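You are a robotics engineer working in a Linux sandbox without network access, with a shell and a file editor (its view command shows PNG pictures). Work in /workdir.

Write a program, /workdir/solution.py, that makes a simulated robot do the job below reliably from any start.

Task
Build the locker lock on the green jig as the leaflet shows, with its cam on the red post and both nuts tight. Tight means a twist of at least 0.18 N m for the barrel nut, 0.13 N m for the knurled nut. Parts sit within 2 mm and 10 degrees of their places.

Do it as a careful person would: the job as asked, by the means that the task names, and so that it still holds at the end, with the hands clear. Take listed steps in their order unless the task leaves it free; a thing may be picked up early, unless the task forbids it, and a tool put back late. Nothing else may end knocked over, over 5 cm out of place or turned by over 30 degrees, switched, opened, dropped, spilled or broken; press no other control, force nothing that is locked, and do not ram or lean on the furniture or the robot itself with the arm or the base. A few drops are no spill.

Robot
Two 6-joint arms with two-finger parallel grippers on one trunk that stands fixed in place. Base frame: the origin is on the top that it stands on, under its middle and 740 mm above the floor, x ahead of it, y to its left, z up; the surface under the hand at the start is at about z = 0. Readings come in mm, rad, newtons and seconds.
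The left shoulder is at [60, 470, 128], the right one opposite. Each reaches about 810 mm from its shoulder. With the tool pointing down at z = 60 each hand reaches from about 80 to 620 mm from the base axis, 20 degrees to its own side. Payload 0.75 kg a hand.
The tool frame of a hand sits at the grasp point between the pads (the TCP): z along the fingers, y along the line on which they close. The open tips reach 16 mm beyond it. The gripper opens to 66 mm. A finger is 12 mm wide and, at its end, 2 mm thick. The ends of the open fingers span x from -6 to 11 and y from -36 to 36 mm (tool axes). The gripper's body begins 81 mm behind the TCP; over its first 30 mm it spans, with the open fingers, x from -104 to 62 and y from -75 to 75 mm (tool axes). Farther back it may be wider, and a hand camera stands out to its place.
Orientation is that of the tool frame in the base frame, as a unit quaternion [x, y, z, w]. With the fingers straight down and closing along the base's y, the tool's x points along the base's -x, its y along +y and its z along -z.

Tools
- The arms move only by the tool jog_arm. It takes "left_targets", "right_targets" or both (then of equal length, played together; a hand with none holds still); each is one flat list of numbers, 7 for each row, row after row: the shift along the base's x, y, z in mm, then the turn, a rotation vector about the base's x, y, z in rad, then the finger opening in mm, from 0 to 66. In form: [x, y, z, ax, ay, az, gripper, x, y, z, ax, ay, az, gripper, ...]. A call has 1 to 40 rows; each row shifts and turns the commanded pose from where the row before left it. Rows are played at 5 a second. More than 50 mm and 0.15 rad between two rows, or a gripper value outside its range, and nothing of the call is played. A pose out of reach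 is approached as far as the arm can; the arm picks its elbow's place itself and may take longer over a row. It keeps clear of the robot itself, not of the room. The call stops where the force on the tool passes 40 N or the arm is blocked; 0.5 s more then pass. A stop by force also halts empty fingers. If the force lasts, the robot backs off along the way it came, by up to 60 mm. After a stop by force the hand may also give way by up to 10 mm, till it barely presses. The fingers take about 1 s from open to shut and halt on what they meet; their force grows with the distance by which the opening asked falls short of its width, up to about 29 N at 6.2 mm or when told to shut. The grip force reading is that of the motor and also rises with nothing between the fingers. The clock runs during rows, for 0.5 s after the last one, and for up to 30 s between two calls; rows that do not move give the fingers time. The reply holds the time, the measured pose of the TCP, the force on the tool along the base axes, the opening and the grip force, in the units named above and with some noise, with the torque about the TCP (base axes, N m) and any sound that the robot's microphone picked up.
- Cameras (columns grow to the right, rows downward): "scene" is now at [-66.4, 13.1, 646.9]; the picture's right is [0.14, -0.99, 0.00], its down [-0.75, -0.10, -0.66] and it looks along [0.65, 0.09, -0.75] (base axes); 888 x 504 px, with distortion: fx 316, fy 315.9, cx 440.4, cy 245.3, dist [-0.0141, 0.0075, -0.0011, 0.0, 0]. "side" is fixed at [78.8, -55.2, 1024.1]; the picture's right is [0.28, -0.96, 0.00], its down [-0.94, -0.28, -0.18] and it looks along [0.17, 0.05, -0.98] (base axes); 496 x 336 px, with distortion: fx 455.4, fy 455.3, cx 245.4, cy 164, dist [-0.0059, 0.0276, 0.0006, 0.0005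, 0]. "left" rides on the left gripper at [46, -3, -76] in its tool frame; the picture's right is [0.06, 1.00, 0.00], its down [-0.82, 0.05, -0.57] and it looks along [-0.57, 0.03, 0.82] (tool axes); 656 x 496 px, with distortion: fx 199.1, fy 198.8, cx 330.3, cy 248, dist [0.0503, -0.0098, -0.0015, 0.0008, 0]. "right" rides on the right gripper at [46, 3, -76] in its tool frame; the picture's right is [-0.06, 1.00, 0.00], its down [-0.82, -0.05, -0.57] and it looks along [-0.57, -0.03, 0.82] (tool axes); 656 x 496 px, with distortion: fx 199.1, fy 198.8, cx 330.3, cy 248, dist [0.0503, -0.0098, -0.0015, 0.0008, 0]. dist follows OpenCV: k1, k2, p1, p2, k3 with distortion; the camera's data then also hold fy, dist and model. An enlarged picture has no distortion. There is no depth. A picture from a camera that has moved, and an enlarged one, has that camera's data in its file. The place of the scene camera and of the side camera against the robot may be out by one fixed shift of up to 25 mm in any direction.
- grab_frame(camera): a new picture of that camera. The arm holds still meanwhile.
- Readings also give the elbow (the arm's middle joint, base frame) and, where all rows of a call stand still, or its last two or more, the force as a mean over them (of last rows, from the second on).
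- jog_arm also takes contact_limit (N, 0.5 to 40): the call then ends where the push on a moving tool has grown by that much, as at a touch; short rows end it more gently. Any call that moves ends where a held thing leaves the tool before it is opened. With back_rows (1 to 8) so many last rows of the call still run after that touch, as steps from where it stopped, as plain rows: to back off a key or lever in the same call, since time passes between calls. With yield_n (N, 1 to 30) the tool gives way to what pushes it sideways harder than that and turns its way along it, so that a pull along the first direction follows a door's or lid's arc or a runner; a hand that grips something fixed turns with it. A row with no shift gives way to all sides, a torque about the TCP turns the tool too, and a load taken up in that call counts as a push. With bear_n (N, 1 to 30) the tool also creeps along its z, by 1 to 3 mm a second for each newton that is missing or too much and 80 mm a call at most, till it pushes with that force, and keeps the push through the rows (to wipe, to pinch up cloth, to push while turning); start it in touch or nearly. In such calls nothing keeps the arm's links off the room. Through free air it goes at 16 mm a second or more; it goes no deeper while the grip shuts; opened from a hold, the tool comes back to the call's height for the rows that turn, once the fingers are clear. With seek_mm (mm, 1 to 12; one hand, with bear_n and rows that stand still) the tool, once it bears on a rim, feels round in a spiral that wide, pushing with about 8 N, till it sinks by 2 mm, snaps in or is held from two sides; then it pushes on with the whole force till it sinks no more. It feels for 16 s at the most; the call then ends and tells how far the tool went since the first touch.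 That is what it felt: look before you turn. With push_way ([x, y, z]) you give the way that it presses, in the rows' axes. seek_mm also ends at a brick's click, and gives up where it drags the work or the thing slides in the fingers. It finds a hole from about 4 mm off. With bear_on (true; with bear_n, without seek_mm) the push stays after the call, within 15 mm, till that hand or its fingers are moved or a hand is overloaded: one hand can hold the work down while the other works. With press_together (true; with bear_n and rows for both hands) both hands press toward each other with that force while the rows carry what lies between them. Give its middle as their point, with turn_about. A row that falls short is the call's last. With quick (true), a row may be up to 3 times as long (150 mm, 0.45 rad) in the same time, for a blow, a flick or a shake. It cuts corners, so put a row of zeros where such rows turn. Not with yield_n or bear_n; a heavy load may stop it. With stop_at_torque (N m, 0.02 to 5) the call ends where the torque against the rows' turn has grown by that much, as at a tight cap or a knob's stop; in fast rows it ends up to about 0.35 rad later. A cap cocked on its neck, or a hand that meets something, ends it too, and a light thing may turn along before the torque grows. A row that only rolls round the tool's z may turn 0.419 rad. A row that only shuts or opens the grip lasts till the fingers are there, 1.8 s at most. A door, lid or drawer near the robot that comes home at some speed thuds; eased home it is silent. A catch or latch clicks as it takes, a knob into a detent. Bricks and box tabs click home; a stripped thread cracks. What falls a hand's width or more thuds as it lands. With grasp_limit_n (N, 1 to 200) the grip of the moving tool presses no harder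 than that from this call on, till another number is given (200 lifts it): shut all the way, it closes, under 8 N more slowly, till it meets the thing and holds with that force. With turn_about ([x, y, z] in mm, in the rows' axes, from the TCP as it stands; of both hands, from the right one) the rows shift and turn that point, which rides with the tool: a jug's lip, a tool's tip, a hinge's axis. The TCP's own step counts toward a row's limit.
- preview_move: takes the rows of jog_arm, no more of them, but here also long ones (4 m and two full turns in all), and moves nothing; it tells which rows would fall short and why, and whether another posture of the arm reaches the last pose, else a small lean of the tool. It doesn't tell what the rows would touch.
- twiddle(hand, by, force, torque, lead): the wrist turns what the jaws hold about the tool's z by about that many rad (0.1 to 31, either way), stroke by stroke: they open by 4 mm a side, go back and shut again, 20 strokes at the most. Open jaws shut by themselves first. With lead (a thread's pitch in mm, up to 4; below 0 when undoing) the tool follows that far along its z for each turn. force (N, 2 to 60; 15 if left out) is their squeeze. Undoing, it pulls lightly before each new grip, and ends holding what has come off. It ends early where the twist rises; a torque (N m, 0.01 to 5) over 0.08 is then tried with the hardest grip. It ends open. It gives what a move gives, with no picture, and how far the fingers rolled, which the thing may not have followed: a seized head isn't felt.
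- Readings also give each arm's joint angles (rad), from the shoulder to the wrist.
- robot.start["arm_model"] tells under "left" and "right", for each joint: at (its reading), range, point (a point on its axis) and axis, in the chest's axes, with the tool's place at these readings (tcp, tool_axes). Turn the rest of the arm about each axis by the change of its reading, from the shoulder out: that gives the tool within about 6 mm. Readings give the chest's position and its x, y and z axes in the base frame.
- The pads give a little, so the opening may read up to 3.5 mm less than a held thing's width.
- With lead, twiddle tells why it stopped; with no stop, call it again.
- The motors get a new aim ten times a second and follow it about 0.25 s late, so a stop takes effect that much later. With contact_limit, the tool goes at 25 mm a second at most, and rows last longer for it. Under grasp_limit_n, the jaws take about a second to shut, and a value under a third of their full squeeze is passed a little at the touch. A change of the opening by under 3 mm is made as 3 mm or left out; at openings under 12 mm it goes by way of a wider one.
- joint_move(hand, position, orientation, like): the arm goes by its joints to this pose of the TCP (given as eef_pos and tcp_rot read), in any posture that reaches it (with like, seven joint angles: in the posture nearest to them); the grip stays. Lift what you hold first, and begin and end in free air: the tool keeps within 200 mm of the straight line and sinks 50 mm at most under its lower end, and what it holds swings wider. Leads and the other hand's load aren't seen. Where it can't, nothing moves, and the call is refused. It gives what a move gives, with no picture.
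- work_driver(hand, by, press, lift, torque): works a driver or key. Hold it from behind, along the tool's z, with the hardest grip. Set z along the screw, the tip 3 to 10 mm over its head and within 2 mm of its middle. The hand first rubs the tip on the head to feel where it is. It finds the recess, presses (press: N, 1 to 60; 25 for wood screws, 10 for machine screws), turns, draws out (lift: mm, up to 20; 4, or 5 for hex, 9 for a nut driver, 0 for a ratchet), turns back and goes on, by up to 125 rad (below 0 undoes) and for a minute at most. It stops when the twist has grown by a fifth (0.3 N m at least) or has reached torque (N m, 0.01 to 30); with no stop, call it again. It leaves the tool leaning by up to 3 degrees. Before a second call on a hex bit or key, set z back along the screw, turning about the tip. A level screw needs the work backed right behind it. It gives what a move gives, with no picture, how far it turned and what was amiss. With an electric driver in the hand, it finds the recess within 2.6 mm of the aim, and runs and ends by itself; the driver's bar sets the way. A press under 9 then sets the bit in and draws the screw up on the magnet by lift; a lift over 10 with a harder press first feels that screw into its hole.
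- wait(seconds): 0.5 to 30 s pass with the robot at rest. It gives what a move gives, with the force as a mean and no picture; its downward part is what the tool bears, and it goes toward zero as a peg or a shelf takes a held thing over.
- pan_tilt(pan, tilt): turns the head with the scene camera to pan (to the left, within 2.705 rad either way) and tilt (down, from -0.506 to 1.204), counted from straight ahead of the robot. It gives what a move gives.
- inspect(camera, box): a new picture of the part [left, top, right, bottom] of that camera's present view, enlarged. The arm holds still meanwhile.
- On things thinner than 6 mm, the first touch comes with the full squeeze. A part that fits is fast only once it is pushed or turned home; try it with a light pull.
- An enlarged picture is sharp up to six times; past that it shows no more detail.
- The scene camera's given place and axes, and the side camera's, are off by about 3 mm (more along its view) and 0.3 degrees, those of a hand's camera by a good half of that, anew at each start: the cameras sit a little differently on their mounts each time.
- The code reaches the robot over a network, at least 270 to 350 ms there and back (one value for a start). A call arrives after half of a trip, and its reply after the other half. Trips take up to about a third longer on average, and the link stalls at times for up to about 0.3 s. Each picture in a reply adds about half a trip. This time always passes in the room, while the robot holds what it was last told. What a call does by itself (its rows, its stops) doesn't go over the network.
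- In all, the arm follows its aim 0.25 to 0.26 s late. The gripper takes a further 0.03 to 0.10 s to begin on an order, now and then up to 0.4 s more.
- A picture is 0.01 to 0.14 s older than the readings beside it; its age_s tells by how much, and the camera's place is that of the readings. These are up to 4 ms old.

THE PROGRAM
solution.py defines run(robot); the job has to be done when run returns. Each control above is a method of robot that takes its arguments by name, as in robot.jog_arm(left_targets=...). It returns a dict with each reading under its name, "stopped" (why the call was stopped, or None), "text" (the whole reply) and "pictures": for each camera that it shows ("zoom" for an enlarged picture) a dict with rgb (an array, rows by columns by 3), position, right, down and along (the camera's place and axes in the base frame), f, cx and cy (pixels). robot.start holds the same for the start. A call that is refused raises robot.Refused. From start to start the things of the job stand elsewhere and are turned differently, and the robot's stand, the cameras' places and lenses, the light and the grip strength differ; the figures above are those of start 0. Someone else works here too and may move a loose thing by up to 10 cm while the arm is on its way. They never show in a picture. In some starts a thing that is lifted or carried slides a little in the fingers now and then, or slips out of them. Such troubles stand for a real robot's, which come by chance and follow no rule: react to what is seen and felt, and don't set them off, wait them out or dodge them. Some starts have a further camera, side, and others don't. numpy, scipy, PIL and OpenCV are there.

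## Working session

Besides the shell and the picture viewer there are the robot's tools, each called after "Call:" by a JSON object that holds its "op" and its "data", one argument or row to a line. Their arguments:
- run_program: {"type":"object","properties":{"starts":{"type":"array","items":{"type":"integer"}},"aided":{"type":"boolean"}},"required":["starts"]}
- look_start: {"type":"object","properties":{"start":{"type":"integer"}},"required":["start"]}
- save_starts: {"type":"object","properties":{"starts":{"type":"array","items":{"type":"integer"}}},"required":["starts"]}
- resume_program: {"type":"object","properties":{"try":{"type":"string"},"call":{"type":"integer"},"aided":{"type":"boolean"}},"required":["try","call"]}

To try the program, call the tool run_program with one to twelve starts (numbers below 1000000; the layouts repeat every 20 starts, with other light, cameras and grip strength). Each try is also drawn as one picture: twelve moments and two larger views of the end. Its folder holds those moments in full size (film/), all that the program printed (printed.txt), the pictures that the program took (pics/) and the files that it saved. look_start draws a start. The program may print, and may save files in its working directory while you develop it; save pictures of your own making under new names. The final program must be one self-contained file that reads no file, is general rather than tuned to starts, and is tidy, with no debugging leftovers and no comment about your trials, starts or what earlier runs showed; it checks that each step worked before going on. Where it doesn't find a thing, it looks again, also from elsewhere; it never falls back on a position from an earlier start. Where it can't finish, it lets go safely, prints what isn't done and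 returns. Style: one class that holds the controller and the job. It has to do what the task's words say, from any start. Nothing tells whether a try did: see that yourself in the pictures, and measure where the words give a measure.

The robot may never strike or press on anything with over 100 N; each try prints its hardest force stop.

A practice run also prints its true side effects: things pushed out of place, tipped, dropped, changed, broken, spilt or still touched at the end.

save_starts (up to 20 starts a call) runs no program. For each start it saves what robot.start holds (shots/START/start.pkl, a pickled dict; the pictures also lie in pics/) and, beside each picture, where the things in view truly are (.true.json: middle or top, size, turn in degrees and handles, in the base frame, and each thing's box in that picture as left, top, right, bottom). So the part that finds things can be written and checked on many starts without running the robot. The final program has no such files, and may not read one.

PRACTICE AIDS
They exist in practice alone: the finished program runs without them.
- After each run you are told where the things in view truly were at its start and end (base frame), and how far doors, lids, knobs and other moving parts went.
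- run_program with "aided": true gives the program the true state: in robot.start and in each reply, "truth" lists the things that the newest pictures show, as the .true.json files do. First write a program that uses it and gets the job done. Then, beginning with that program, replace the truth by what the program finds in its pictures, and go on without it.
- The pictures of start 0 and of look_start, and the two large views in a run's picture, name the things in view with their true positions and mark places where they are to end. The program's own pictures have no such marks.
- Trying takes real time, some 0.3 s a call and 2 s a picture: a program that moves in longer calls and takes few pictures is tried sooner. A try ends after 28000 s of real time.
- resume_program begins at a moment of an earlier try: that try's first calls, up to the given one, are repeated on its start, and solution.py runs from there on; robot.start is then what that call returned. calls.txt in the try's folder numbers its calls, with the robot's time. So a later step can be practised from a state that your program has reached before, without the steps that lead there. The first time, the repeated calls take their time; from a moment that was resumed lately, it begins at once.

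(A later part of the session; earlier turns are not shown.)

```bash
cd /workdir; wc -l src/*.py tools/*.py; cat src/a_geom.py src/b_models.py
```

```text
   244 src/a_geom.py
   145 src/b_models.py
   256 src/c_vision.py
    41 src/d_arm.py
   184 src/e_class.py
   251 src/f_plan.py
   407 src/g_job.py
    27 tools/build.py
    17 tools/cal_jig.py
    23 tools/cal_parts.py
    35 tools/debug.py
    60 tools/dev.py
    48 tools/explore.py
    15 tools/mont.py
    13 tools/spy.py
    16 tools/t1.py
    21 tools/t2.py
    21 tools/t3.py
    20 tools/t4.py
    13 tools/t5.py
     7 tools/t6.py
    12 tools/t7.py
  1876 total
"""Builds the locker lock on its jig.

Every thing is known by a model of stacked prisms and is located by fitting the model's edges to
enlarged pictures. The scene camera finds the parts; the hand cameras guide picking and fitting.
Lengths are in mm, angles in rad, and a pose is a 4 x 4 matrix.
"""
from types import SimpleNamespace as Record

import cv2
import numpy as np
from scipy.optimize import least_squares
from scipy.spatial.transform import Rotation

DEG = np.pi / 180
UP = np.array([0.0, 0.0, 1.0])


# ---------------------------------------------------------------- poses

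def pose(place=(0, 0, 0), turn=(0, 0, 0)):
    result = np.eye(4)
    result[:3, :3] = cv2.Rodrigues(np.array(turn, float))[0]
    result[:3, 3] = place
    return result


def spin(angle):
    return pose(turn=(0, 0, angle))


def rise(height):
    return pose((0, 0, height))


def inv(frame):
    result = np.eye(4)
    result[:3, :3] = frame[:3, :3].T
    result[:3, 3] = -frame[:3, 3] @ frame[:3, :3]
    return result


def apply(frame, points):
    return np.asarray(points, float) @ frame[:3, :3].T + frame[:3, 3]


def moved(frame, step):
    """The frame shifted by step[:3] and turned about its own origin by step[3:]."""
    result = pose(frame[:3, 3] + step[:3], step[3:])
    result[:3, :3] = result[:3, :3] @ frame[:3, :3]
    return result


def gap(start, end):
    """The step that moves one frame onto another."""
    turn = Rotation.from_matrix(end[:3, :3] @ start[:3, :3].T).as_rotvec()
    return np.concatenate([end[:3, 3] - start[:3, 3], turn])


def norm(vectors):
    return np.linalg.norm(vectors, axis=-1)


def unit(vectors):
    return vectors / np.maximum(norm(vectors), 1e-9)[..., None]


def wrap(angle, period=2 * np.pi):
    return (angle + period / 2) % period - period / 2


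def yaw_of(frame):
    return np.arctan2(frame[1, 0] - frame[0, 1], frame[0, 0] + frame[1, 1])


def tilt_of(frame):
    return np.arccos(np.clip(frame[2, 2], -1, 1))


def heading(angle):
    return np.stack([np.cos(angle), np.sin(angle), 0 * np.asarray(angle)], -1)


# ---------------------------------------------------------------- shapes

def outline(radius=np.inf, flats=(), at=(0, 0), corner=0.0):
    """A convex outline: a disc cut by flats (direction, distance), with corners rounded so much."""
    flats = np.array(flats, float).reshape(-1, 2)
    at = np.array([*at, 0.0])
    normals = heading(flats[:, 0])
    return Record(radius=radius, at=at, corner=corner, normals=normals, limits=flats[:, 1] + normals @ at)


def oblong(length, width, at=(0, 0), corner=0.0):
    return outline(flats=[(k * np.pi / 2, (width if k % 2 else length) / 2) for k in range(4)], at=at, corner=corner)


def hexagon(across, at=(0, 0), turn=0.0):
    return outline(flats=[(turn + k * np.pi / 3, across / 2) for k in range(6)], at=at)


def double_d(radius, across):
    return outline(radius, [(np.pi / 2, across / 2), (-np.pi / 2, across / 2)])


def prism(low, high, shape, holes=(), chamfer=0.0, bevel=0.0, trust=1.0):
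    """An upright solid. A chamfer cuts its top edge, a bevel rounds all; trust weighs its edges."""
    return Record(low=low, high=high, shape=shape, holes=holes, chamfer=chamfer, bevel=bevel, trust=trust,
                  normals=np.vstack([shape.normals, UP, -UP]), limits=np.r_[shape.limits, high - chamfer, -low])


def beyond(shape, points):
    """How far the points lie outside an outline, seen from above."""
    result = norm((points - shape.at)[..., :2]) - shape.radius
    if len(shape.limits):
        result = np.maximum(result, (points @ shape.normals.T - shape.limits).max(-1))
    return result


def trace(shape, step):
    """Points along an outline with their outward normals, and its sharp corners."""
    points, normals, corners = [], [], []
    if np.isfinite(shape.radius):
        count = max(16, 4 * int(np.pi * shape.radius / step / 2))
        out = heading((np.arange(count) + 0.5) * 2 * np.pi / count)
        out = out[beyond(shape, shape.at + shape.radius * out) < 1e-6]
        points.append(shape.at + shape.radius * out)
        normals.append(out)
    depths = shape.limits - shape.normals @ shape.at
    for out, depth in zip(shape.normals, depths):
        along = np.cross(UP, out)
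        ahead = shape.normals @ along > 1e-6
        ends = (depths - depth * shape.normals @ out)[ahead] / (shape.normals @ along)[ahead]
        half = min([np.sqrt(shape.radius ** 2 - depth ** 2), *ends])
        count = max(2, int(2 * (half - shape.corner) / step + 0.37))
        places = ((np.arange(count) + 0.5) / count * 2 - 1) * (half - shape.corner)
        points.append(shape.at + depth * out + places[:, None] * along)
        normals.append(np.tile(out, (count, 1)))
        if not shape.corner and not np.isfinite(shape.radius):
            corners.append(shape.at + depth * out + half * along)
    return np.vstack(points), np.vstack(normals), corners


def body(step, *prisms):
    """A model: its prisms, and points along their level edges with the normals of both faces."""
    rows = []

    def ring(points, height, walls, face, solid, rounded=False):
        same = np.ones((len(points), 1))
        centres = points + height * UP - solid.bevel * (walls + face * UP)
        rows.append(np.hstack([centres, walls, same * [face, solid.bevel, rounded or solid.bevel > 0, solid.trust]]))

    for solid in prisms:
        points, walls, solid.corners = trace(solid.shape, step)
        ring(points, solid.low, walls, -1, solid)
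        ring(points - solid.chamfer * walls, solid.high, walls, 1, solid)
        if solid.chamfer:
            ring(points, solid.high - solid.chamfer, walls, 1, solid, rounded=True)
        for hole in solid.holes:
            points, walls, _ = trace(hole, step)
            ring(points, solid.low, -walls, -1, solid)
            ring(points, solid.high, -walls, 1, solid)
    rows = np.vstack(rows)
    keep = rows[:, 9] > 0
    for solid in prisms:
        flush = np.where(rows[:, 6] > 0, solid.high, solid.low) == rows[:, 2]
        inside = beyond(solid.shape, rows[:, :3] + 0.05 * rows[:, 3:6]) < -solid.chamfer
        for hole in solid.holes:
            inside &= beyond(hole, rows[:, :3] + 0.05 * rows[:, 3:6]) > 0
            keep &= ~((np.where(rows[:, 6] > 0, solid.low, solid.high) == rows[:, 2])
                      & (np.abs(beyond(hole, rows[:, :3])) < 0.01))
        keep &= ~(flush & inside)
    rows = rows[keep]
    return Record(prisms=prisms, step=step, points=rows[:, :3], walls=rows[:, 3:6], faces=rows[:, 6],
                  bevels=rows[:, 7], rounded=rows[:, 8] > 0, trust=rows[:, 9],
                  height=max(solid.high for solid in prisms))


def crossing(shape, normals, limits, points, rays, grow):
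    """Where the rays enter and leave a convex solid, as shares of their lengths."""
    enter, leave = np.zeros(len(points)), np.ones(len(points))
    if len(limits):
        speed = rays @ normals.T + 1e-12
        at = (limits + grow - points @ normals.T) / speed
        enter = np.maximum(enter, np.where(speed < 0, at, 0).max(1))
        leave = np.minimum(leave, np.where(speed > 0, at, 1).min(1))
    if np.isfinite(shape.radius):
        start, flat = (points - shape.at)[:, :2], rays[:, :2]
        square = (flat ** 2).sum(1) + 1e-12
        middle = -(start * flat).sum(1) / square
        half = np.sqrt(np.maximum(middle ** 2 - ((start ** 2).sum(1) - (shape.radius + grow) ** 2) / square, 0))
        enter, leave = np.maximum(enter, middle - half), np.minimum(leave, middle + half)
    return enter, leave


def hidden(model, points, eye, grow):
    """Which points the model, grown by so much, hides from the eye."""
    result = np.zeros(len(points), bool)
    rays = eye - points
    for solid in model.prisms:
        enter, leave = crossing(solid.shape, solid.normals, solid.limits, points, rays, grow - 0.5 * solid.bevel)
        hit = leave > enter
        for hole in solid.holes:
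            first, last = crossing(hole, hole.normals, hole.limits, points, rays, -grow)
            hit &= (enter < first) | (leave > last)
        result |= hit
    return result


def edges(model, eye):
    """The model's edges that the eye sees: points, directions and weights."""
    sight = unit(eye - model.points)
    along = np.cross(UP, model.walls)
    faces = model.faces[:, None] * UP
    wall_seen, face_seen = (sight * model.walls).sum(1), (sight * faces).sum(1)
    out = unit(np.cross(along, sight))
    out *= np.sign((out * (model.walls + faces)).sum(1))[:, None]
    keep = np.where(model.rounded, wall_seen * face_seen < 0, (wall_seen > 0) | (face_seen > 0))
    points, directions = [(model.points + model.bevels[:, None] * out)[keep]], [along[keep]]
    weights = [model.trust[keep]]
    for solid in model.prisms:
        shape, feet = solid.shape, np.reshape(solid.corners, (-1, 3))
        count = int((solid.high - solid.chamfer - solid.low) / model.step / 2 + 0.37)
        if not solid.trust or not count:
            continue
        to_eye = (eye - shape.at)[:2]
        if norm(to_eye) > shape.radius:
            sides = np.arctan2(to_eye[1], to_eye[0]) + np.array([-1, 1]) * np.arccos(shape.radius / norm(to_eye))
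            feet = shape.at + shape.radius * heading(sides)
            feet = feet[beyond(shape, feet) < 1e-6]
        elif solid.bevel and len(feet):
            signs = np.sign(feet - shape.at)
            facing = (eye - feet) * signs
            out = unit(np.cross(UP, eye - feet))
            out *= np.sign((out * signs).sum(1))[:, None]
            feet = (feet + solid.bevel * (out - signs))[facing[:, 0] * facing[:, 1] < 0]
        heights = solid.low + (np.arange(count) + 0.5) / count * (solid.high - solid.chamfer - solid.low)
        points.append((feet[:, None] + heights[:, None] * UP).reshape(-1, 3))
        directions.append(np.tile(UP, (len(points[-1]), 1)))
        weights.append(np.full(len(points[-1]), solid.trust))
    points, directions, weights = np.vstack(points), np.vstack(directions), np.concatenate(weights)
    seen = ~hidden(model, points, eye, -0.03)
    return points[seen], directions[seen], weights[seen]


# ---------------------------------------------------------------- things

# The jig's origin lies on the table under its pedestal, with x toward the red post.
JIG = body(
    2.0,
    prism(0, 8, oblong(104, 136, (10, 0)), bevel=1.8),
    prism(8, 50.3, oblong(9.76, 13.71, (50, 0))),
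    prism(8, 27.9, outline(12.77)),
    prism(27.9, 37, oblong(7.76, 2.4)),
    *[prism(8, 11.9, hexagon(8.8, (x, y), np.pi / 2), chamfer=0.4) for x in (-31, 51) for y in (-56, 56)],
    *[prism(8, 33.6, oblong(27.6, 13.8, (0, y))) for y in (-46, 46)],
    *[prism(33.6, 40.9, outline(2.96, at=(0, y)), bevel=0.01) for y in (-46, 46)],
    *[prism(42.89, 42.9, outline(1.78, at=(0, y))) for y in (-46, 46)])

# A part's origin is the middle of its underside, with its axes as it sits on the jig.
PLUG = body(
    0.5,
    prism(0, 3, outline(10.5)),
    prism(3, 18.9, outline(8), bevel=0.01),
    prism(3, 20.89, outline(7.23), trust=0),
    prism(20.89, 20.9, outline(7.23)),
    prism(20.9, 25.7, oblong(8.13, 8.13)),
    prism(25.7, 35.2, outline(2.94), chamfer=0.95))
BARREL = body(
    0.6,
    prism(0, 2.7, outline(14.5), [outline(8.19)]),
    prism(2.7, 14.45, double_d(10.96, 19.6), [outline(8.19)]),
    prism(14.45, 16.9, outline(10), [outline(8.19)]))
PLATE = body(1.2, prism(0, 2.5, oblong(44, 110, corner=5),
                        [double_d(11.22, 20.18), outline(3.26, at=(0, 46)), outline(3.26, at=(0, -46))]))
WASHER = body(0.7, prism(0, 2, outline(16), [outline(11.4)]))
NUT = body(0.7, prism(0, 7, hexagon(27), [outline(11.16)]))
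DRIVE = body(0.6, prism(0, 2.1, outline(10.5), [oblong(8.52, 8.52)]))
CAM = body(0.8, prism(0, 3.2, outline(10.5), [oblong(8.52, 8.52)]), prism(0, 3.2, oblong(50.8, 19.07, (30.4, 0), 4)))
KNURL = body(0.6, prism(0, 8.9, outline(10.9), [outline(3.1)]))

BOARD = body(3.0, prism(0, 10, oblong(110, 170)))
# The leaflet's origin is the middle of its lower edge, with x up the sheet.
LEAFLET = body(6.0, prism(-1, 0, oblong(297, 420, (148.5, 0))), prism(-90, -2, oblong(297, 420, (148.5, 0)), trust=0))
LEAFLET_LEAN = pose(turn=(0, -62 * DEG, 0))
BLOCK = body(50.0, prism(-400, 0, oblong(2000, 2000)))

# The robot's own stand, in its base frame: the camera's mast and the feet of the arms.
STAND = [(body(8.0, solid), frame) for solid, frame in (
    (prism(0, 25, outline(53)), pose()),
    (prism(0, 55, oblong(68, 68)), pose()),
    (prism(0, 400, outline(23)), pose((0, 0, 30), (0, -0.26, 0))),
    *[(solid, pose((60, y, 0))) for y in (-470, 470) for solid in (
        prism(0, 22, outline(103)), prism(0, 150, outline(66)), prism(0, 70, oblong(150, 110, (-130, 0))))])]


def make_part(name, model, period, tilts=(), jaws=None, flips=True, stand=0.0, pitch=0.0, torque=0.0, **facts):
    """A part with what is known of it.

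    period: the turn after which it looks the same, 0 if it is round. tilts: those at which it may rest.
    jaws: the turns of the jaws against it that meet its flats. flips: either side may be up.
    stand: how high its stand holds it over its board. pitch, torque: of a nut; the torque is the reading
    to tighten it to, which includes the wrist's friction. seat: the height of its underside in the lock.
    entry: the height at which it can first catch. past: the height under which it has found its way.
    width, pinch, reach: how wide it is gripped, at which of its points, and with which of the tool's.
    tint: its colour, see tints().
    """
    middle = (model.points.min(0) + model.points.max(0)) / 2
    size = norm(model.points - middle).max()
    level = [spin(turn) for turn in np.arange(0, max(period * DEG - 0.01, 0.01), min(15 * DEG, 5.5 / size))]
    askew = [spin(way) @ pose(turn=(0, tilt * DEG, 0)) @ turn for tilt in tilts
             for way in np.linspace(0, 2 * np.pi, int(20 * np.sin(tilt * DEG)) + 2, endpoint=False)
             for turn in level[::max(1, len(level) // 2)]]
    return Record(name=name, model=model, period=period * DEG, middle=middle, size=size, level=level,
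                  askew=askew or level, points=model.points[::len(model.points) // 90], jaws=jaws, flips=flips,
                  stand=stand, pitch=pitch, torque=torque, **facts)


# In the leaflet's order.
PARTS = (
    make_part("plug", PLUG, 90, tilts=(25, 75, 99, 120), flips=False, seat=27.6, entry=39, past=31,
              width=16, pinch=(0, 0, 12), reach=(3.3, 0, 11), tint=(-0.4, 0.47)),
    make_part("barrel", BARREL, 180, tilts=(18, 36, 85, 106, 180), jaws=(0, 180), flips=False, seat=30.9, entry=49,
              past=34, width=19.6, pinch=(0, 0, 10), reach=(3.3, 0, 11), tint=(0.0, 0.04)),
    make_part("door plate", PLATE, 180, jaws=(90, 270), stand=10, seat=33.6, entry=47.8, past=35.5,
              width=44, pinch=(0, 0, 1.2), reach=(3.3, 0, 12.5), tint=(-0.44, 0.49)),
    make_part("large washer", WASHER, 0, tilts=(25,), stand=9, seat=36.1, entry=47.8, past=41,
              width=32, pinch=(0, 0, 1), reach=(3.3, 0, 13), tint=(-0.04, 0.15)),
    make_part("barrel nut", NUT, 60, tilts=(25, 90), jaws=range(30, 360, 60), pitch=1.5, torque=0.40, seat=38.2,
              entry=47.8, past=47.5, width=27, pinch=(0, 0, 4), reach=(0, 0, 13.5), tint=(0.14, -0.5)),
    make_part("drive washer", DRIVE, 90, tilts=(30,), stand=9, seat=48.7, entry=53.6, past=51,
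              width=21, pinch=(0, 0, 1), reach=(3.3, 0, 13), tint=(0.48, -0.29)),
    make_part("cam", CAM, 360, jaws=(0, 180), stand=9, seat=50.7, entry=53.6, past=52.2,
              width=19.1, pinch=(14, 0, 1.6), reach=(3.3, 0, 12.5), tint=(-0.08, 0.17)),
    make_part("knurled nut", KNURL, 0, tilts=(15, 35, 90), pitch=1.0, torque=0.30, seat=53.9, entry=63.1, past=63,
              width=21.8, pinch=(0, 0, 5), reach=(0, 0, 13.5), tint=(0.14, -0.55)))


def convex(*planes):
    """A model of one convex solid. Each plane is given by its outward normal and one of its points."""
    planes = np.array(planes, float)
    normals = unit(planes[:, 0])
    solid = Record(shape=outline(), holes=(), bevel=0, normals=normals, limits=(normals * planes[:, 1]).sum(1))
    return Record(prisms=[solid], halo=0.7)


def lattice(*spans):
    return np.stack(np.meshgrid(*(np.linspace(low, high, int((high - low) / 22) + 2) for low, high in spans)),
                    -1).reshape(-1, 3)


# The gripper, in the tool frame.
DOWN = pose(turn=(0, np.pi, 0))
FINGERS = {side: convex(((0, -side, -0.06), (0, 0, 16)), ((0, side, 0.39), (0, 1.5 * side, 16)),
                        ((1, 0, 0.28), (8.2, 0, 16)), ((-1, 0, 0.39), (-1.7, 0, 16)), ((0, 0, 1), (0, 0, 16)))
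           for side in (-1, 1)}
FINGER_POINTS = np.array([(x, y, 16 - back) for back in (0, 3, 6, 10, 15, 21, 28, 36, 45, 55, 66)
                          for x in np.linspace(-1.7 - 0.39 * back, 8.2 + 0.3 * back, 5)
                          for y in (0.06 * back, 1.5 + 0.39 * back)])
HAND_POINTS = np.vstack([lattice((-20, 20), (-75, 75), (-100, -76)), lattice((42, 62), (-7, 7), (-88, -74)),
                         lattice((-100, -60), (-22, 22), (-104, -90)), lattice((-113, -99), (-22, 22), (-135, -116)),
                         lattice((-38, 32), (-30, 30), (-140, -126)), lattice((-35, 35), (-35, 35), (-225, -211))])


def finger_points(*openings):
    one = np.vstack([FINGER_POINTS + (0, opening / 2, 0) for opening in openings])
    return np.vstack([one, one * (1, -1, 1)])


def make_grip(part, turn, pitch=0.0):
    """The part's pose in the tool frame, with the jaws turned about its axis and the tool pitched off it."""
    return pose(part.reach, (0, pitch, 0)) @ inv(DOWN) @ spin(-turn) @ inv(pose(part.pinch))


def around(point, radius):
    return np.asarray(point) + radius * heading(np.arange(8) * np.pi / 4)


def distance(things, points):
    """How far each point lies outside the nearest of the things, which are (model, pose)."""
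    result = np.full(points.shape[:-1], np.inf)
    for model, frame in things:
        local = apply(inv(frame), points)
        for solid in model.prisms:
            outside = np.maximum((local @ solid.normals.T - solid.limits).max(-1),
                                 norm((local - solid.shape.at)[..., :2]) - solid.shape.radius)
            result = np.minimum(result, outside)
    return result
```

```bash
cd /workdir; cat src/c_vision.py src/d_arm.py
```

```text
# ---------------------------------------------------------------- pictures

def grain_of(image):
    steps = norm(image[::3, 2::3] - image[::3, :-2:3])
    return max(float(np.quantile(np.r_[steps[steps > 0], 0], 0.4)), 0.8)


def make_view(picture):
    """A picture with its camera, smoothed a little."""
    frame = np.eye(4)
    axes = np.array([picture["right"], picture["down"], picture["along"]]).T
    frame[:3, :3] = Rotation.from_matrix(axes).as_matrix()
    frame[:3, 3] = picture["position"]
    image = cv2.GaussianBlur(np.asarray(picture["rgb"], np.float32), (0, 0), 0.7)
    return Record(image=image, frame=frame, f=picture["f"], centre=np.array([picture["cx"], picture["cy"]]),
                  size=np.array(image.shape[1::-1]), grain=grain_of(image), maps={})


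def project(view, points):
    local = apply(inv(view.frame), points)
    return view.centre + view.f * local[..., :2] / np.maximum(local[..., 2:], 1.0)


def ray(view, pixels):
    flat = (np.asarray(pixels, float) - view.centre) / view.f
    return np.concatenate([flat, np.ones_like(flat[..., :1])], -1) @ view.frame[:3, :3].T


def on_level(view, pixels, height):
    """Where the pixels' rays meet a level plane."""
    rays, eye = ray(view, pixels), view.frame[:3, 3]
    return eye + rays * (height - eye[2]) / rays[..., 2:]


def colours(view, pixels):
    grid = np.asarray(pixels, np.float32)
    flat = cv2.remap(view.image, grid.reshape(len(grid), -1, 2), None, cv2.INTER_LINEAR,
                     borderMode=cv2.BORDER_REPLICATE)
    return flat.reshape(*grid.shape[:-1], 3)


def sketch(view, model, frame, screens=(), margin=3):
    """The model's edges as the view shows them. Screens are (model, pose) that may stand in front."""
    eye = view.frame[:3, 3]
    local, directions, weights = edges(model, apply(inv(frame), eye))
    points = apply(frame, local)
    pixels = project(view, points)
    keep = ((pixels > margin) & (pixels < view.size - 1 - margin)).all(1)
    for screen, place in screens:
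        back = inv(place)
        keep &= ~hidden(screen, apply(back, points), apply(back, eye), getattr(screen, "halo", -0.3))
    along = project(view, points + 0.01 * directions @ frame[:3, :3].T) - pixels
    across = unit(along)[:, ::-1] * [1, -1]
    return Record(local=local[keep], points=points[keep], pixels=pixels[keep], across=across[keep],
                  weights=weights[keep], share=weights[keep].sum() / max(weights.sum(), 1e-9))


def edge_candidates(view, drawn, reach, most=4):
    """Offsets and strengths (0 to 1) of the sharp picture edges that run beside each drawn point."""
    offsets = np.arange(-reach - 5, reach + 6)
    along = drawn.across[:, ::-1] * [1, -1]
    grid = (drawn.pixels[:, None, None] + offsets[:, None, None] * drawn.across[:, None, None]
            + np.array([-2.4, -1.2, 0, 1.2, 2.4])[:, None] * along[:, None, None])
    patch = colours(view, grid)
    profile = patch.mean(2)
    slope = norm(profile[:, 2:] - profile[:, :-2])
    askew = norm(patch[:, 5:-5, 4] - patch[:, 5:-5, 0]) / 2.4
    middle, before, after = slope[:, 4:-4], slope[:, 3:-5], slope[:, 5:-3]
    sharp = np.maximum(middle - np.maximum(np.minimum(slope[:, :-8], slope[:, 8:]), 1.5 * askew), 0)
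    sharp = np.where((middle > before) & (middle >= after), sharp, 0) / view.grain
    places = offsets[5:-5] + 0.5 * (after - before) / np.maximum(2 * middle - before - after, 1e-6)
    best = np.argsort(-sharp, axis=1)[:, :most]
    sharp = np.take_along_axis(sharp, best, 1)
    places = np.clip(np.take_along_axis(places, best, 1), -reach - 1, reach + 1)
    return places, 0.7 * sharp ** 2 / (sharp ** 2 + 2.0) + 0.3 * sharp / (sharp + 8.0)


def pixel_rates(view, drawn, origin):
    """How fast each drawn point crosses its edge as the model moves and turns about the origin."""
    local = apply(inv(view.frame), drawn.points)
    depth = local[:, 2:]
    inward = -(drawn.across * local[:, :2]).sum(1, keepdims=True) / depth
    shift = (view.f / depth * np.hstack([drawn.across, inward])) @ view.frame[:3, :3].T
    return np.hstack([shift, np.cross(drawn.points - origin, shift)])


def fit(view, model, frame, spread, screens=(), reaches=(8, 3, 2), least=0.3):
    """Moves the model onto the picture's edges.

    spread tells how far off the pose may be, along and about each axis. The result holds the pose and a
    score: the share of the edges in view that were found, cut if under the least share is in view.
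    """
    anchor, prior = frame, np.diag(1 / np.square(spread))
    for reach in reaches:
        drawn = sketch(view, model, frame, screens)
        if len(drawn.points) < 12:
            return Record(pose=frame, score=0.0)
        places, strengths = edge_candidates(view, drawn, reach)
        rates = pixel_rates(view, drawn, frame[:3, 3])
        pull, step = prior @ gap(frame, anchor), np.zeros(6)
        for width in np.geomspace(0.5 * reach, max(0.6, 0.12 * reach), 8):
            likely = strengths * np.exp(-0.5 * ((places - (rates @ step)[:, None]) / width) ** 2)
            shares = likely / (0.15 + likely.sum(1, keepdims=True)) * strengths * drawn.weights[:, None]
            shares /= (1.0 + width) ** 2
            firmness = rates.T * shares.sum(1) @ rates + prior
            step = np.linalg.solve(firmness, rates.T @ (shares * places).sum(1) + pull)
        frame = moved(frame, step)
    found = (strengths * np.exp(-0.5 * (places - (rates @ step)[:, None]) ** 2)).max(1)
    return Record(pose=frame, score=float(np.average(found, weights=drawn.weights)) * min(1, drawn.share / least))


def edge_maps(view, shrink):
    """For eight directions, how near a sharp edge is to each pixel of the shrunken picture."""
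    if shrink not in view.maps:
        small = cv2.resize(view.image, None, fx=1 / shrink, fy=1 / shrink, interpolation=cv2.INTER_AREA)
        small = small - cv2.GaussianBlur(small, (0, 0), 2.0) * 0.8
        dx, dy = cv2.Sobel(small, -1, 1, 0, scale=0.25), cv2.Sobel(small, -1, 0, 1, scale=0.25)
        xx, yy, xy = (dx * dx).sum(2), (dy * dy).sum(2), (dx * dy).sum(2)
        power, angle = np.hypot(xx - yy, 2 * xy), 0.5 * np.arctan2(2 * xy, xx - yy)
        columns, rows = np.meshgrid(*(np.arange(n, dtype=np.float32) for n in power.shape[::-1]))
        crest = np.ones(power.shape, bool)
        for side in (-1.2, 1.2):
            beside = cv2.remap(power, columns + side * np.cos(angle), rows + side * np.sin(angle), cv2.INTER_LINEAR)
            crest &= power >= beside
        sharp = np.sqrt(power) / view.grain
        strength = crest * (0.7 * sharp ** 2 / (sharp ** 2 + 6.0) + 0.3 * sharp / (sharp + 12.0))
        maps = [strength * np.maximum(np.cos(2 * (angle - k * np.pi / 8)), 0) ** 2 for k in range(8)]
        view.maps[shrink] = [cv2.GaussianBlur(cv2.dilate(m, np.ones((3, 3))), (0, 0), 0.8) for m in maps]
    return view.maps[shrink]


def slide(view, model, frame, radius, screens=(), shrink=2, most=2):
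    """The best (score, pose) that come of sliding the model across the view by up to radius mm."""
    drawn = sketch(view, model, frame, screens, margin=-40)
    if len(drawn.points) < 12:
        return []
    maps = edge_maps(view, shrink)
    middle = drawn.points.mean(0)
    depth = apply(inv(view.frame), middle)[2]
    span = int(radius * view.f / depth / shrink) + 1
    every = max(1, len(drawn.points) // 110)
    cells = np.round((drawn.pixels[::every] + 0.5) / shrink - 0.5).astype(int) - span
    kinds = np.round(np.arctan2(drawn.across[::every, 1], drawn.across[::every, 0]) * 8 / np.pi).astype(int) % 8
    weights = (drawn.weights[::every] / drawn.weights[::every].sum()).tolist()
    side = 2 * span + 1
    total = np.zeros((side, side), np.float32)
    for (left, top), kind, weight in zip(cells.tolist(), kinds, weights):
        piece = maps[kind][max(top, 0):max(top + side, 0), max(left, 0):max(left + side, 0)]
        row, column = max(-top, 0), max(-left, 0)
        if piece.size:
            total[row:row + piece.shape[0], column:column + piece.shape[1]] += weight * piece
    results = []
    for _ in range(most):
        _, score, _, cell = cv2.minMaxLoc(total)
        cv2.circle(total, cell, 4, 0, -1)
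        shift = view.frame[:3, :2] @ (np.array(cell) - span) * shrink * depth / view.f
        results.append((score, pose(shift) @ frame))
    return results


def best(fits):
    return max(fits, key=lambda found: found.score)


def search(view, model, guesses, radius, spread, screens=(), shrink=2, tries=4, least=0.3):
    """The best fit that starts from any of the guessed poses, each slid by up to radius mm."""
    starts = [start for guess in guesses for start in slide(view, model, guess, radius, screens, shrink)]
    starts.sort(key=lambda start: -start[0])
    return best([Record(pose=guesses[0], score=0.0)]
                + [fit(view, model, frame, spread, screens, (4 * shrink, 4, 2), least) for _, frame in starts[:tries]])


def recognise(view, part, place, radius, screens, heights=(0,), unsure=6.0):
    """The best fit of the part near the place, level or not. Its height is unsure by so many mm."""
    middle, fits = apply(place, part.middle), []
    for attitudes, rises, lean in ((part.level, heights, 0.003), (part.askew + [place], (0,), 0.15)):
        guesses = [pose(middle + up * UP - apply(attitude, part.middle)) @ attitude
                   for attitude in attitudes for up in rises]
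        spread = (9, 9, unsure, lean, lean, 0.15)
        found = search(view, part.model, guesses, radius, spread, screens, tries=8)
        fits.append(best(fit(view, part.model, found.pose @ turn, spread, screens, (5, 3, 2))
                         for turn in part.level[:12]))
    level, askew = fits
    if part.flips and askew.pose[2, 2] < 0:
        askew.pose = askew.pose @ pose((0, 0, part.model.height), (np.pi, 0, 0))
    return askew if askew.score > level.score + 0.05 and tilt_of(askew.pose) > 0.06 else level


def top_view(views, low, high):
    """Pictures from one eye, redrawn as if it looked straight down, with a pixel for each mm of table."""
    eye, size = views[0].frame[:3, 3], np.subtract(high, low).astype(int)
    top = Record(image=np.zeros((*size[::-1], 3), np.float32), frame=pose(eye, (np.pi, 0, 0)), f=eye[2],
                 centre=np.array([eye[0] - low[0], high[1] - eye[1]]), size=size, maps={})
    ground = on_level(top, np.stack(np.meshgrid(*map(np.arange, size)), -1), 0)
    for view in views:
        pixels = project(view, ground)
        inside = ((pixels >= 0) & (pixels <= view.size - 1)).all(-1)
        top.image[inside] = colours(view, pixels)[inside]
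    top.seen, top.grain = top.image.any(-1), grain_of(top.image)
    top.table = np.median(tints(top.image[top.seen], 0), 0)
    return top


def tints(image, table):
    """Colours apart from their brightness: the logarithms of red and blue over green, less the table's."""
    logs = np.log(image + 6)
    return logs[..., ::2] - logs[..., 1:2] - table


def likeness(seen, tint):
    """How like the tint (0 to 1) the seen ones are, allowing for paler and deeper shades."""
    tint = np.array(tint)
    nearest = np.clip(seen @ tint / (tint @ tint), 0.5, 1.5)[..., None] * tint
    return np.exp(-0.5 * (norm(seen - nearest) / (0.06 + 0.08 * norm(tint))) ** 2)


def tint_match(view, part, place, table):
    """How like the part's tint (0 to 1) a good share of the view is where the part would be."""
    eye = apply(inv(place), view.frame[:3, 3])
    spots = np.vstack([part.model.points - depth * part.model.walls for depth in (1.0, 2.5)])
    spots = spots[hidden(part.model, spots + 0.3 * (spots - eye), eye, -0.5)]
    return np.quantile(likeness(tints(colours(view, project(view, apply(place, spots))), table), part.tint), 0.6)


def open_ground(top, covers, grounds):
    """Where the top view shows neither a thing that covers the table nor an edge of one that parts lie on."""
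    mask = cv2.erode(top.seen.astype(np.uint8), np.ones((7, 7)))
    for model, frame in covers:
        hull = cv2.convexHull(project(top, apply(frame, model.points)).clip(-9000, 9000).astype(np.int32))
        cv2.fillConvexPoly(mask, hull, 0)
        cv2.polylines(mask, [hull], True, 0, 7)
    for model, frame in grounds:
        for pixel in sketch(top, model, frame).pixels.round().astype(int).tolist():
            cv2.circle(mask, pixel, 4, 0, -1)
    return mask


def peaks(promise, count, apart):
    """The pixels of the highest peaks with their heights."""
    for _ in range(count):
        _, height, _, pixel = cv2.minMaxLoc(promise)
        cv2.circle(promise, pixel, apart, 0, -1)
        yield pixel, height


def promise_of(top, tint, mask):
    """How much each place looks like a small thing of the tint: edges of all directions beside that colour."""
    logs = np.log(top.image + 30)
    dx, dy = cv2.Sobel(logs, -1, 1, 0, scale=0.25), cv2.Sobel(logs, -1, 0, 1, scale=0.25)
    power = (dx * dx + dy * dy).sum(2)
    like = likeness(tints(cv2.GaussianBlur(top.image, (0, 0), 0.8), top.table), tint).astype(np.float32)
    weight = mask * cv2.dilate(cv2.blur(like, (2, 2)), np.ones((3, 3))) * power / (power + 0.03) ** 2
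    xx, yy, xy = (cv2.GaussianBlur(weight * (a * b).sum(2), (0, 0), 9) for a, b in ((dx, dx), (dy, dy), (dx, dy)))
    return xx + yy - np.hypot(xx - yy, 2 * xy)


# ---------------------------------------------------------------- arms

JOINTS = [0, 1, 3, 4, 5, 6]
WAIST, SHOULDER, ELBOW, FOREARM, WRIST, ROLL = range(6)
# How far the command must run ahead of each joint before its friction lets it move.
FRICTION = np.array([2, 17.5, 5, 4.5, 4.5, 3.5]) / 1000


def make_chain(start, hand):
    """The arm's joints as the robot describes them."""
    model, chest = start["arm_model"][hand], np.array(start["chest position"])
    turn = Rotation.from_matrix(np.transpose(model["tool_axes"])).as_rotvec()
    return Record(zero=np.array(model["at"])[JOINTS], limits=np.array(model["range"])[JOINTS],
                  points=np.array(model["point"])[JOINTS] + chest, axes=unit(np.array(model["axis"])[JOINTS]),
                  tool=pose(model["tcp"] + chest, turn))


def forward(chain, joints, tip=np.eye(4)):
    """The pose of a frame that rides with the tool, and how fast each joint moves it."""
    frame, points, axes = np.eye(4), [], []
    for point, axis, angle in zip(chain.points, chain.axes, joints - chain.zero):
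        points.append(apply(frame, point))
        axes.append(frame[:3, :3] @ axis)
        turn = pose(turn=axis * angle)
        turn[:3, 3] = point - turn[:3, :3] @ point
        frame = frame @ turn
    frame = frame @ chain.tool @ tip
    return frame, np.hstack([np.cross(axes, frame[:3, 3] - points), axes]).T


def inverse(chain, target, joints):
    """The joint angles near the given ones that put the tool at the target, or as near as they can."""
    for _ in range(25):
        frame, rates = forward(chain, joints)
        step = np.linalg.lstsq(rates, gap(frame, target), rcond=1e-5)[0]
        joints = joints + step / max(1, np.abs(step).max() / 0.4)
        if np.abs(step).max() < 1e-4:
            break
    return joints
```

```bash
cd /workdir; cat src/e_class.py
```

```text
# ---------------------------------------------------------------- the job

HOVER = 42  # how far back from a grip the hand looks and waits
STUD = 63.1  # the height of the lock's top
ABOVE = 73  # the height at which a part is brought over the lock
TURN_WEIGHT = np.repeat([1, 60], 3)  # makes one measure, in mm, of a shift and a turn


class LockBuilder:
    """Controls both arms and builds the lock.

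    Poses are in the jig's frame unless said otherwise. A step that goes wrong raises RuntimeError.
    """

    def __init__(self, robot):
        self.robot = robot
        self.cameras = {name: make_view(picture) for name, picture in robot.start["pictures"].items()}
        self.head, self.scene_base = self.cameras["scene"].frame, np.eye(4)
        self.arms = [self.make_arm(hand) for hand in ("left", "right")]
        self.room, self.stand, self.leaflets, self.boards, self.stands = [], [], [], [], []
        self.lying, self.fitted, self.tried = {}, [], []
        self.read(robot.start)
        for arm in self.arms:
            arm.command = arm.reading
            arm.mount = arm.given_mount = inv(arm.reading) @ self.cameras[arm.hand].frame

    def make_arm(self, hand):
        return Record(hand=hand, side=1 if hand == "left" else -1, chain=make_chain(self.robot.start, hand),
                      base=np.eye(4), offsets=np.zeros(6), bias=np.zeros(6), opening=66.0,
                      sightings=[], part=None, grip=np.eye(4), parked=False)

    # ------------------------------------------------------------ moving

    def read(self, reply):
        for arm in self.arms:
            turn = Rotation.from_quat(reply[arm.hand + "_tcp_rot"]).as_rotvec()
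            arm.reading = pose(reply[arm.hand + "_eef_pos"], turn)
            joints = np.array(reply[arm.hand + "_joint angles"])[JOINTS]
            frame, rates = forward(arm.chain, joints)
            trust = rates.T / np.repeat([0.06, 0.0008], 3) ** 2
            arm.joints = joints + np.linalg.solve(trust @ rates + np.eye(6) / 0.0006 ** 2,
                                                  trust @ gap(frame, arm.reading))
            arm.width = reply[arm.hand + "_grip_width"]
        return reply

    def tool(self, arm, joints=None):
        """Where the tool truly is at the present readings, or at the given ones."""
        return arm.base @ forward(arm.chain, (arm.joints if joints is None else joints) + arm.offsets)[0]

    def rates(self, arm, tip):
        rates = forward(arm.chain, arm.joints + arm.offsets, tip)[1]
        return np.kron(np.eye(2), arm.base[:3, :3]) @ rates

    def solve(self, arm, target):
        """The readings at which the tool truly is at the target, or None if it is out of reach."""
        chain, target = arm.chain, inv(arm.base) @ target
        before, after = chain.tool[:3, 3] - chain.points[WAIST], target[:3, 3] - chain.points[WAIST]
        swing = np.arctan2(np.cross(before, after) @ chain.axes[WAIST], before[:2] @ after[:2])
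        joints = np.array([chain.zero[WAIST] + swing, 0.3, 1.6, 0, 1.2, 0])
        joints[ROLL] = arm.side * yaw_of(inv(target) @ forward(chain, joints)[0])
        joints = inverse(chain, target, joints)
        missed = norm(gap(forward(chain, joints)[0], target))
        joints = wrap(joints - arm.offsets)
        inside = (joints > chain.limits[:, 0] + 0.06) & (joints < chain.limits[:, 1] - 0.06)
        return joints if missed < 0.01 and inside.all() and joints[ELBOW] > 0.3 and joints[WRIST] > 0.2 else None

    def jog(self, arm, steps, **options):
        """Plays steps of the commanded pose and keeps track of it."""
        rows = [value for step in steps for value in (*step.tolist(), arm.opening)]
        reply = self.read(self.robot.jog_arm(**{arm.hand + "_targets": rows}, **options))
        if said(reply): dbg('SAID', said(reply))  #D
        arm.parked = False
        for step in steps:
            arm.command = moved(arm.command, step)
        if reply["stopped"] or "out of reach" in reply["text"]:
            arm.command = forward(arm.chain, self.aim(arm, arm.joints))[0]
            if "torque grew" not in str(reply["stopped"]):
                raise RuntimeError(f"the {arm.hand} arm did not get there: {reply['stopped'] or 'out of reach'}")
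        return reply

    def play(self, arm, aims, **options):
        """Sends the arm through these commanded joint angles."""
        steps, command = [], arm.command
        for aim in aims:
            step = gap(command, forward(arm.chain, aim)[0])
            count = int(max(norm(step[:3]) / 48, norm(step[3:]) / 0.145)) + 1
            for _ in range(count):
                steps.append(np.r_[(step[:3] / count).round(1), (step[3:] / count).round(3)])
                command = moved(command, steps[-1])
        for first in range(0, len(steps), 40):
            self.jog(arm, steps[first:first + 40], **options)

    def roll(self, arm, angle, pace=0.4, **options):
        """Rolls the tool about its own axis."""
        count = int(abs(angle) / pace) + 1
        step = np.r_[0, 0, 0, arm.command[:3, 2] * angle / count].round(4)
        return self.jog(arm, [step] * count, **options)

    def reset_command(self, arm):
        """Gives the arm, in free air, a command that is known: the one that keeps it where it is."""
        aim = self.aim(arm, arm.joints)
        arm.command = forward(arm.chain, aim)[0]
        self.read(self.robot.joint_move(hand=arm.hand, position=arm.command[:3, 3].tolist(),
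                                        orientation=Rotation.from_matrix(arm.command[:3, :3]).as_quat().tolist(),
                                        like=np.insert(aim, 2, 0).tolist()))

    def aim(self, arm, joints, change=0):
        """The command that, against sag and friction, brings the joints there by this change or holds them."""
        wrist = apply(forward(arm.chain, joints)[0], (0, 0, -200)) - arm.chain.points[SHOULDER]
        sag = np.array([0, norm(wrist[:2]) * 4.7e-5, 0.0095, 0, 0, 0])
        return joints - sag + arm.bias + np.sign(change) * FRICTION

    def learn(self, arm, goal, gain):
        """Corrects the commands by how far the joints have come to rest from their goal."""
        arm.bias = np.clip(arm.bias + gain * np.clip(goal - arm.joints, -0.006, 0.006), -0.02, 0.02)

    def route(self, arm, goals, pace):
        """Joint angles along straight lines through the postures, at most pace mm apart."""
        if any(goal is None for goal in goals):
            raise RuntimeError(f"a pose is out of the {arm.hand} arm's reach")
        path = []
        for start, end in zip([arm.joints, *goals], goals):
            first, last = forward(arm.chain, start)[0], forward(arm.chain, end)[0]
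            turn = np.abs(end - start)[[WAIST, FOREARM, ROLL]].sum()
            count = int(max(norm((last - first)[:3, 3]) / pace, turn / 0.12, norm((last - first)[:3, 2]) / 0.06)) + 1
            for share in np.arange(1, count + 1) / count:
                joints = start + share * (end - start)
                frame = forward(arm.chain, joints)[0]
                frame[:3, 3] = first[:3, 3] + share * (last - first)[:3, 3]
                path.append(inverse(arm.chain, frame, joints))
        return path

    def follow(self, arm, path):
        ways, aims = np.zeros(6), []
        for before, joints in zip([arm.joints, *path], path):
            ways = np.clip(ways + joints - before, -0.003, 0.003)
            aims.append(self.aim(arm, joints, np.fix(ways / 0.002)))
        self.play(arm, aims + aims[-1:] * 2)
        self.learn(arm, path[-1], 0.1)
        dbg('  glide', len(aims), d6(gap(self.tool(arm, path[-1]), self.tool(arm))), (arm.bias * 1000).round())  #D

    def glide(self, arm, *targets, pace=20):
        """Moves the tool along straight lines through the poses."""
        self.follow(arm, self.route(arm, [self.solve(arm, target) for target in targets], pace))

    def correction(self, arm, target, tip, slack=0.25):
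        """The change of as few joints as will do that brings the tip frame to the target."""
        error, rates = gap(self.tool(arm) @ tip, target), self.rates(arm, tip)
        change = np.linalg.solve(rates, error)
        rest = [joint for joint in (ELBOW, FOREARM) if abs(change[joint]) < 0.016]
        used = [WAIST, SHOULDER, WRIST, ROLL]
        instead = np.linalg.solve(rates[[0, 1, 2, 5]][:, used], rates[[0, 1, 2, 5]][:, rest] @ change[rest])
        if np.abs(instead).max() < 0.045:
            change[used] += instead
            change[rest] = 0
        effects = np.abs(change) * np.maximum(norm(rates[:3].T), 30) * (1, 0.5, 1, 1, 1, 1)
        return np.where(effects > slack, change, 0)

    def steer(self, arm, target, tip=np.eye(4), slack=0.5):
        """Nudges the joints in free air till the tip frame, which rides with the tool, is at the target."""
        for attempt in range(8):
            error = gap(self.tool(arm) @ tip, target)
            if max(norm(error[:2]), abs(error[2]) / 1.5, 25 * norm(error[3:])) < slack * (1 + attempt / 10):
                break
            change = self.correction(arm, target, tip)
            goal = arm.joints + change
            self.play(arm, [self.aim(arm, goal, change)])
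            self.learn(arm, goal, 0.15)
            dbg('  steer', (change * 1000).round(), ((arm.joints - goal) * 1000).round(), d6(gap(target, self.tool(arm) @ tip)))  #D

    def sink(self, arm, target, tip=np.eye(4)):
        """Lowers the tip frame in small steps to the target, or till something bears it."""
        stalls = 0
        while (height := (self.tool(arm) @ tip - target)[2, 3]) > 0.5 and stalls < 2:
            step = min(height + 0.3, 2.0 + stalls)
            change = self.correction(arm, rise(height - step) @ target, tip)
            self.play(arm, [self.aim(arm, arm.joints + change, change)])
            stalls = stalls + 1 if (self.tool(arm) @ tip - target)[2, 3] > height - 0.35 else 0
            dbg('  sink', (change * 1000).round(), d6(gap(target, self.tool(arm) @ tip)), self.robot.last[arm.hand + '_force'][2])  #D

    def set_jaws(self, arm, opening, **options):
        arm.opening = float(np.clip(opening, 0, 66))
        self.play(arm, [self.aim(arm, arm.joints)] * (4 if opening else 7), **options)
```

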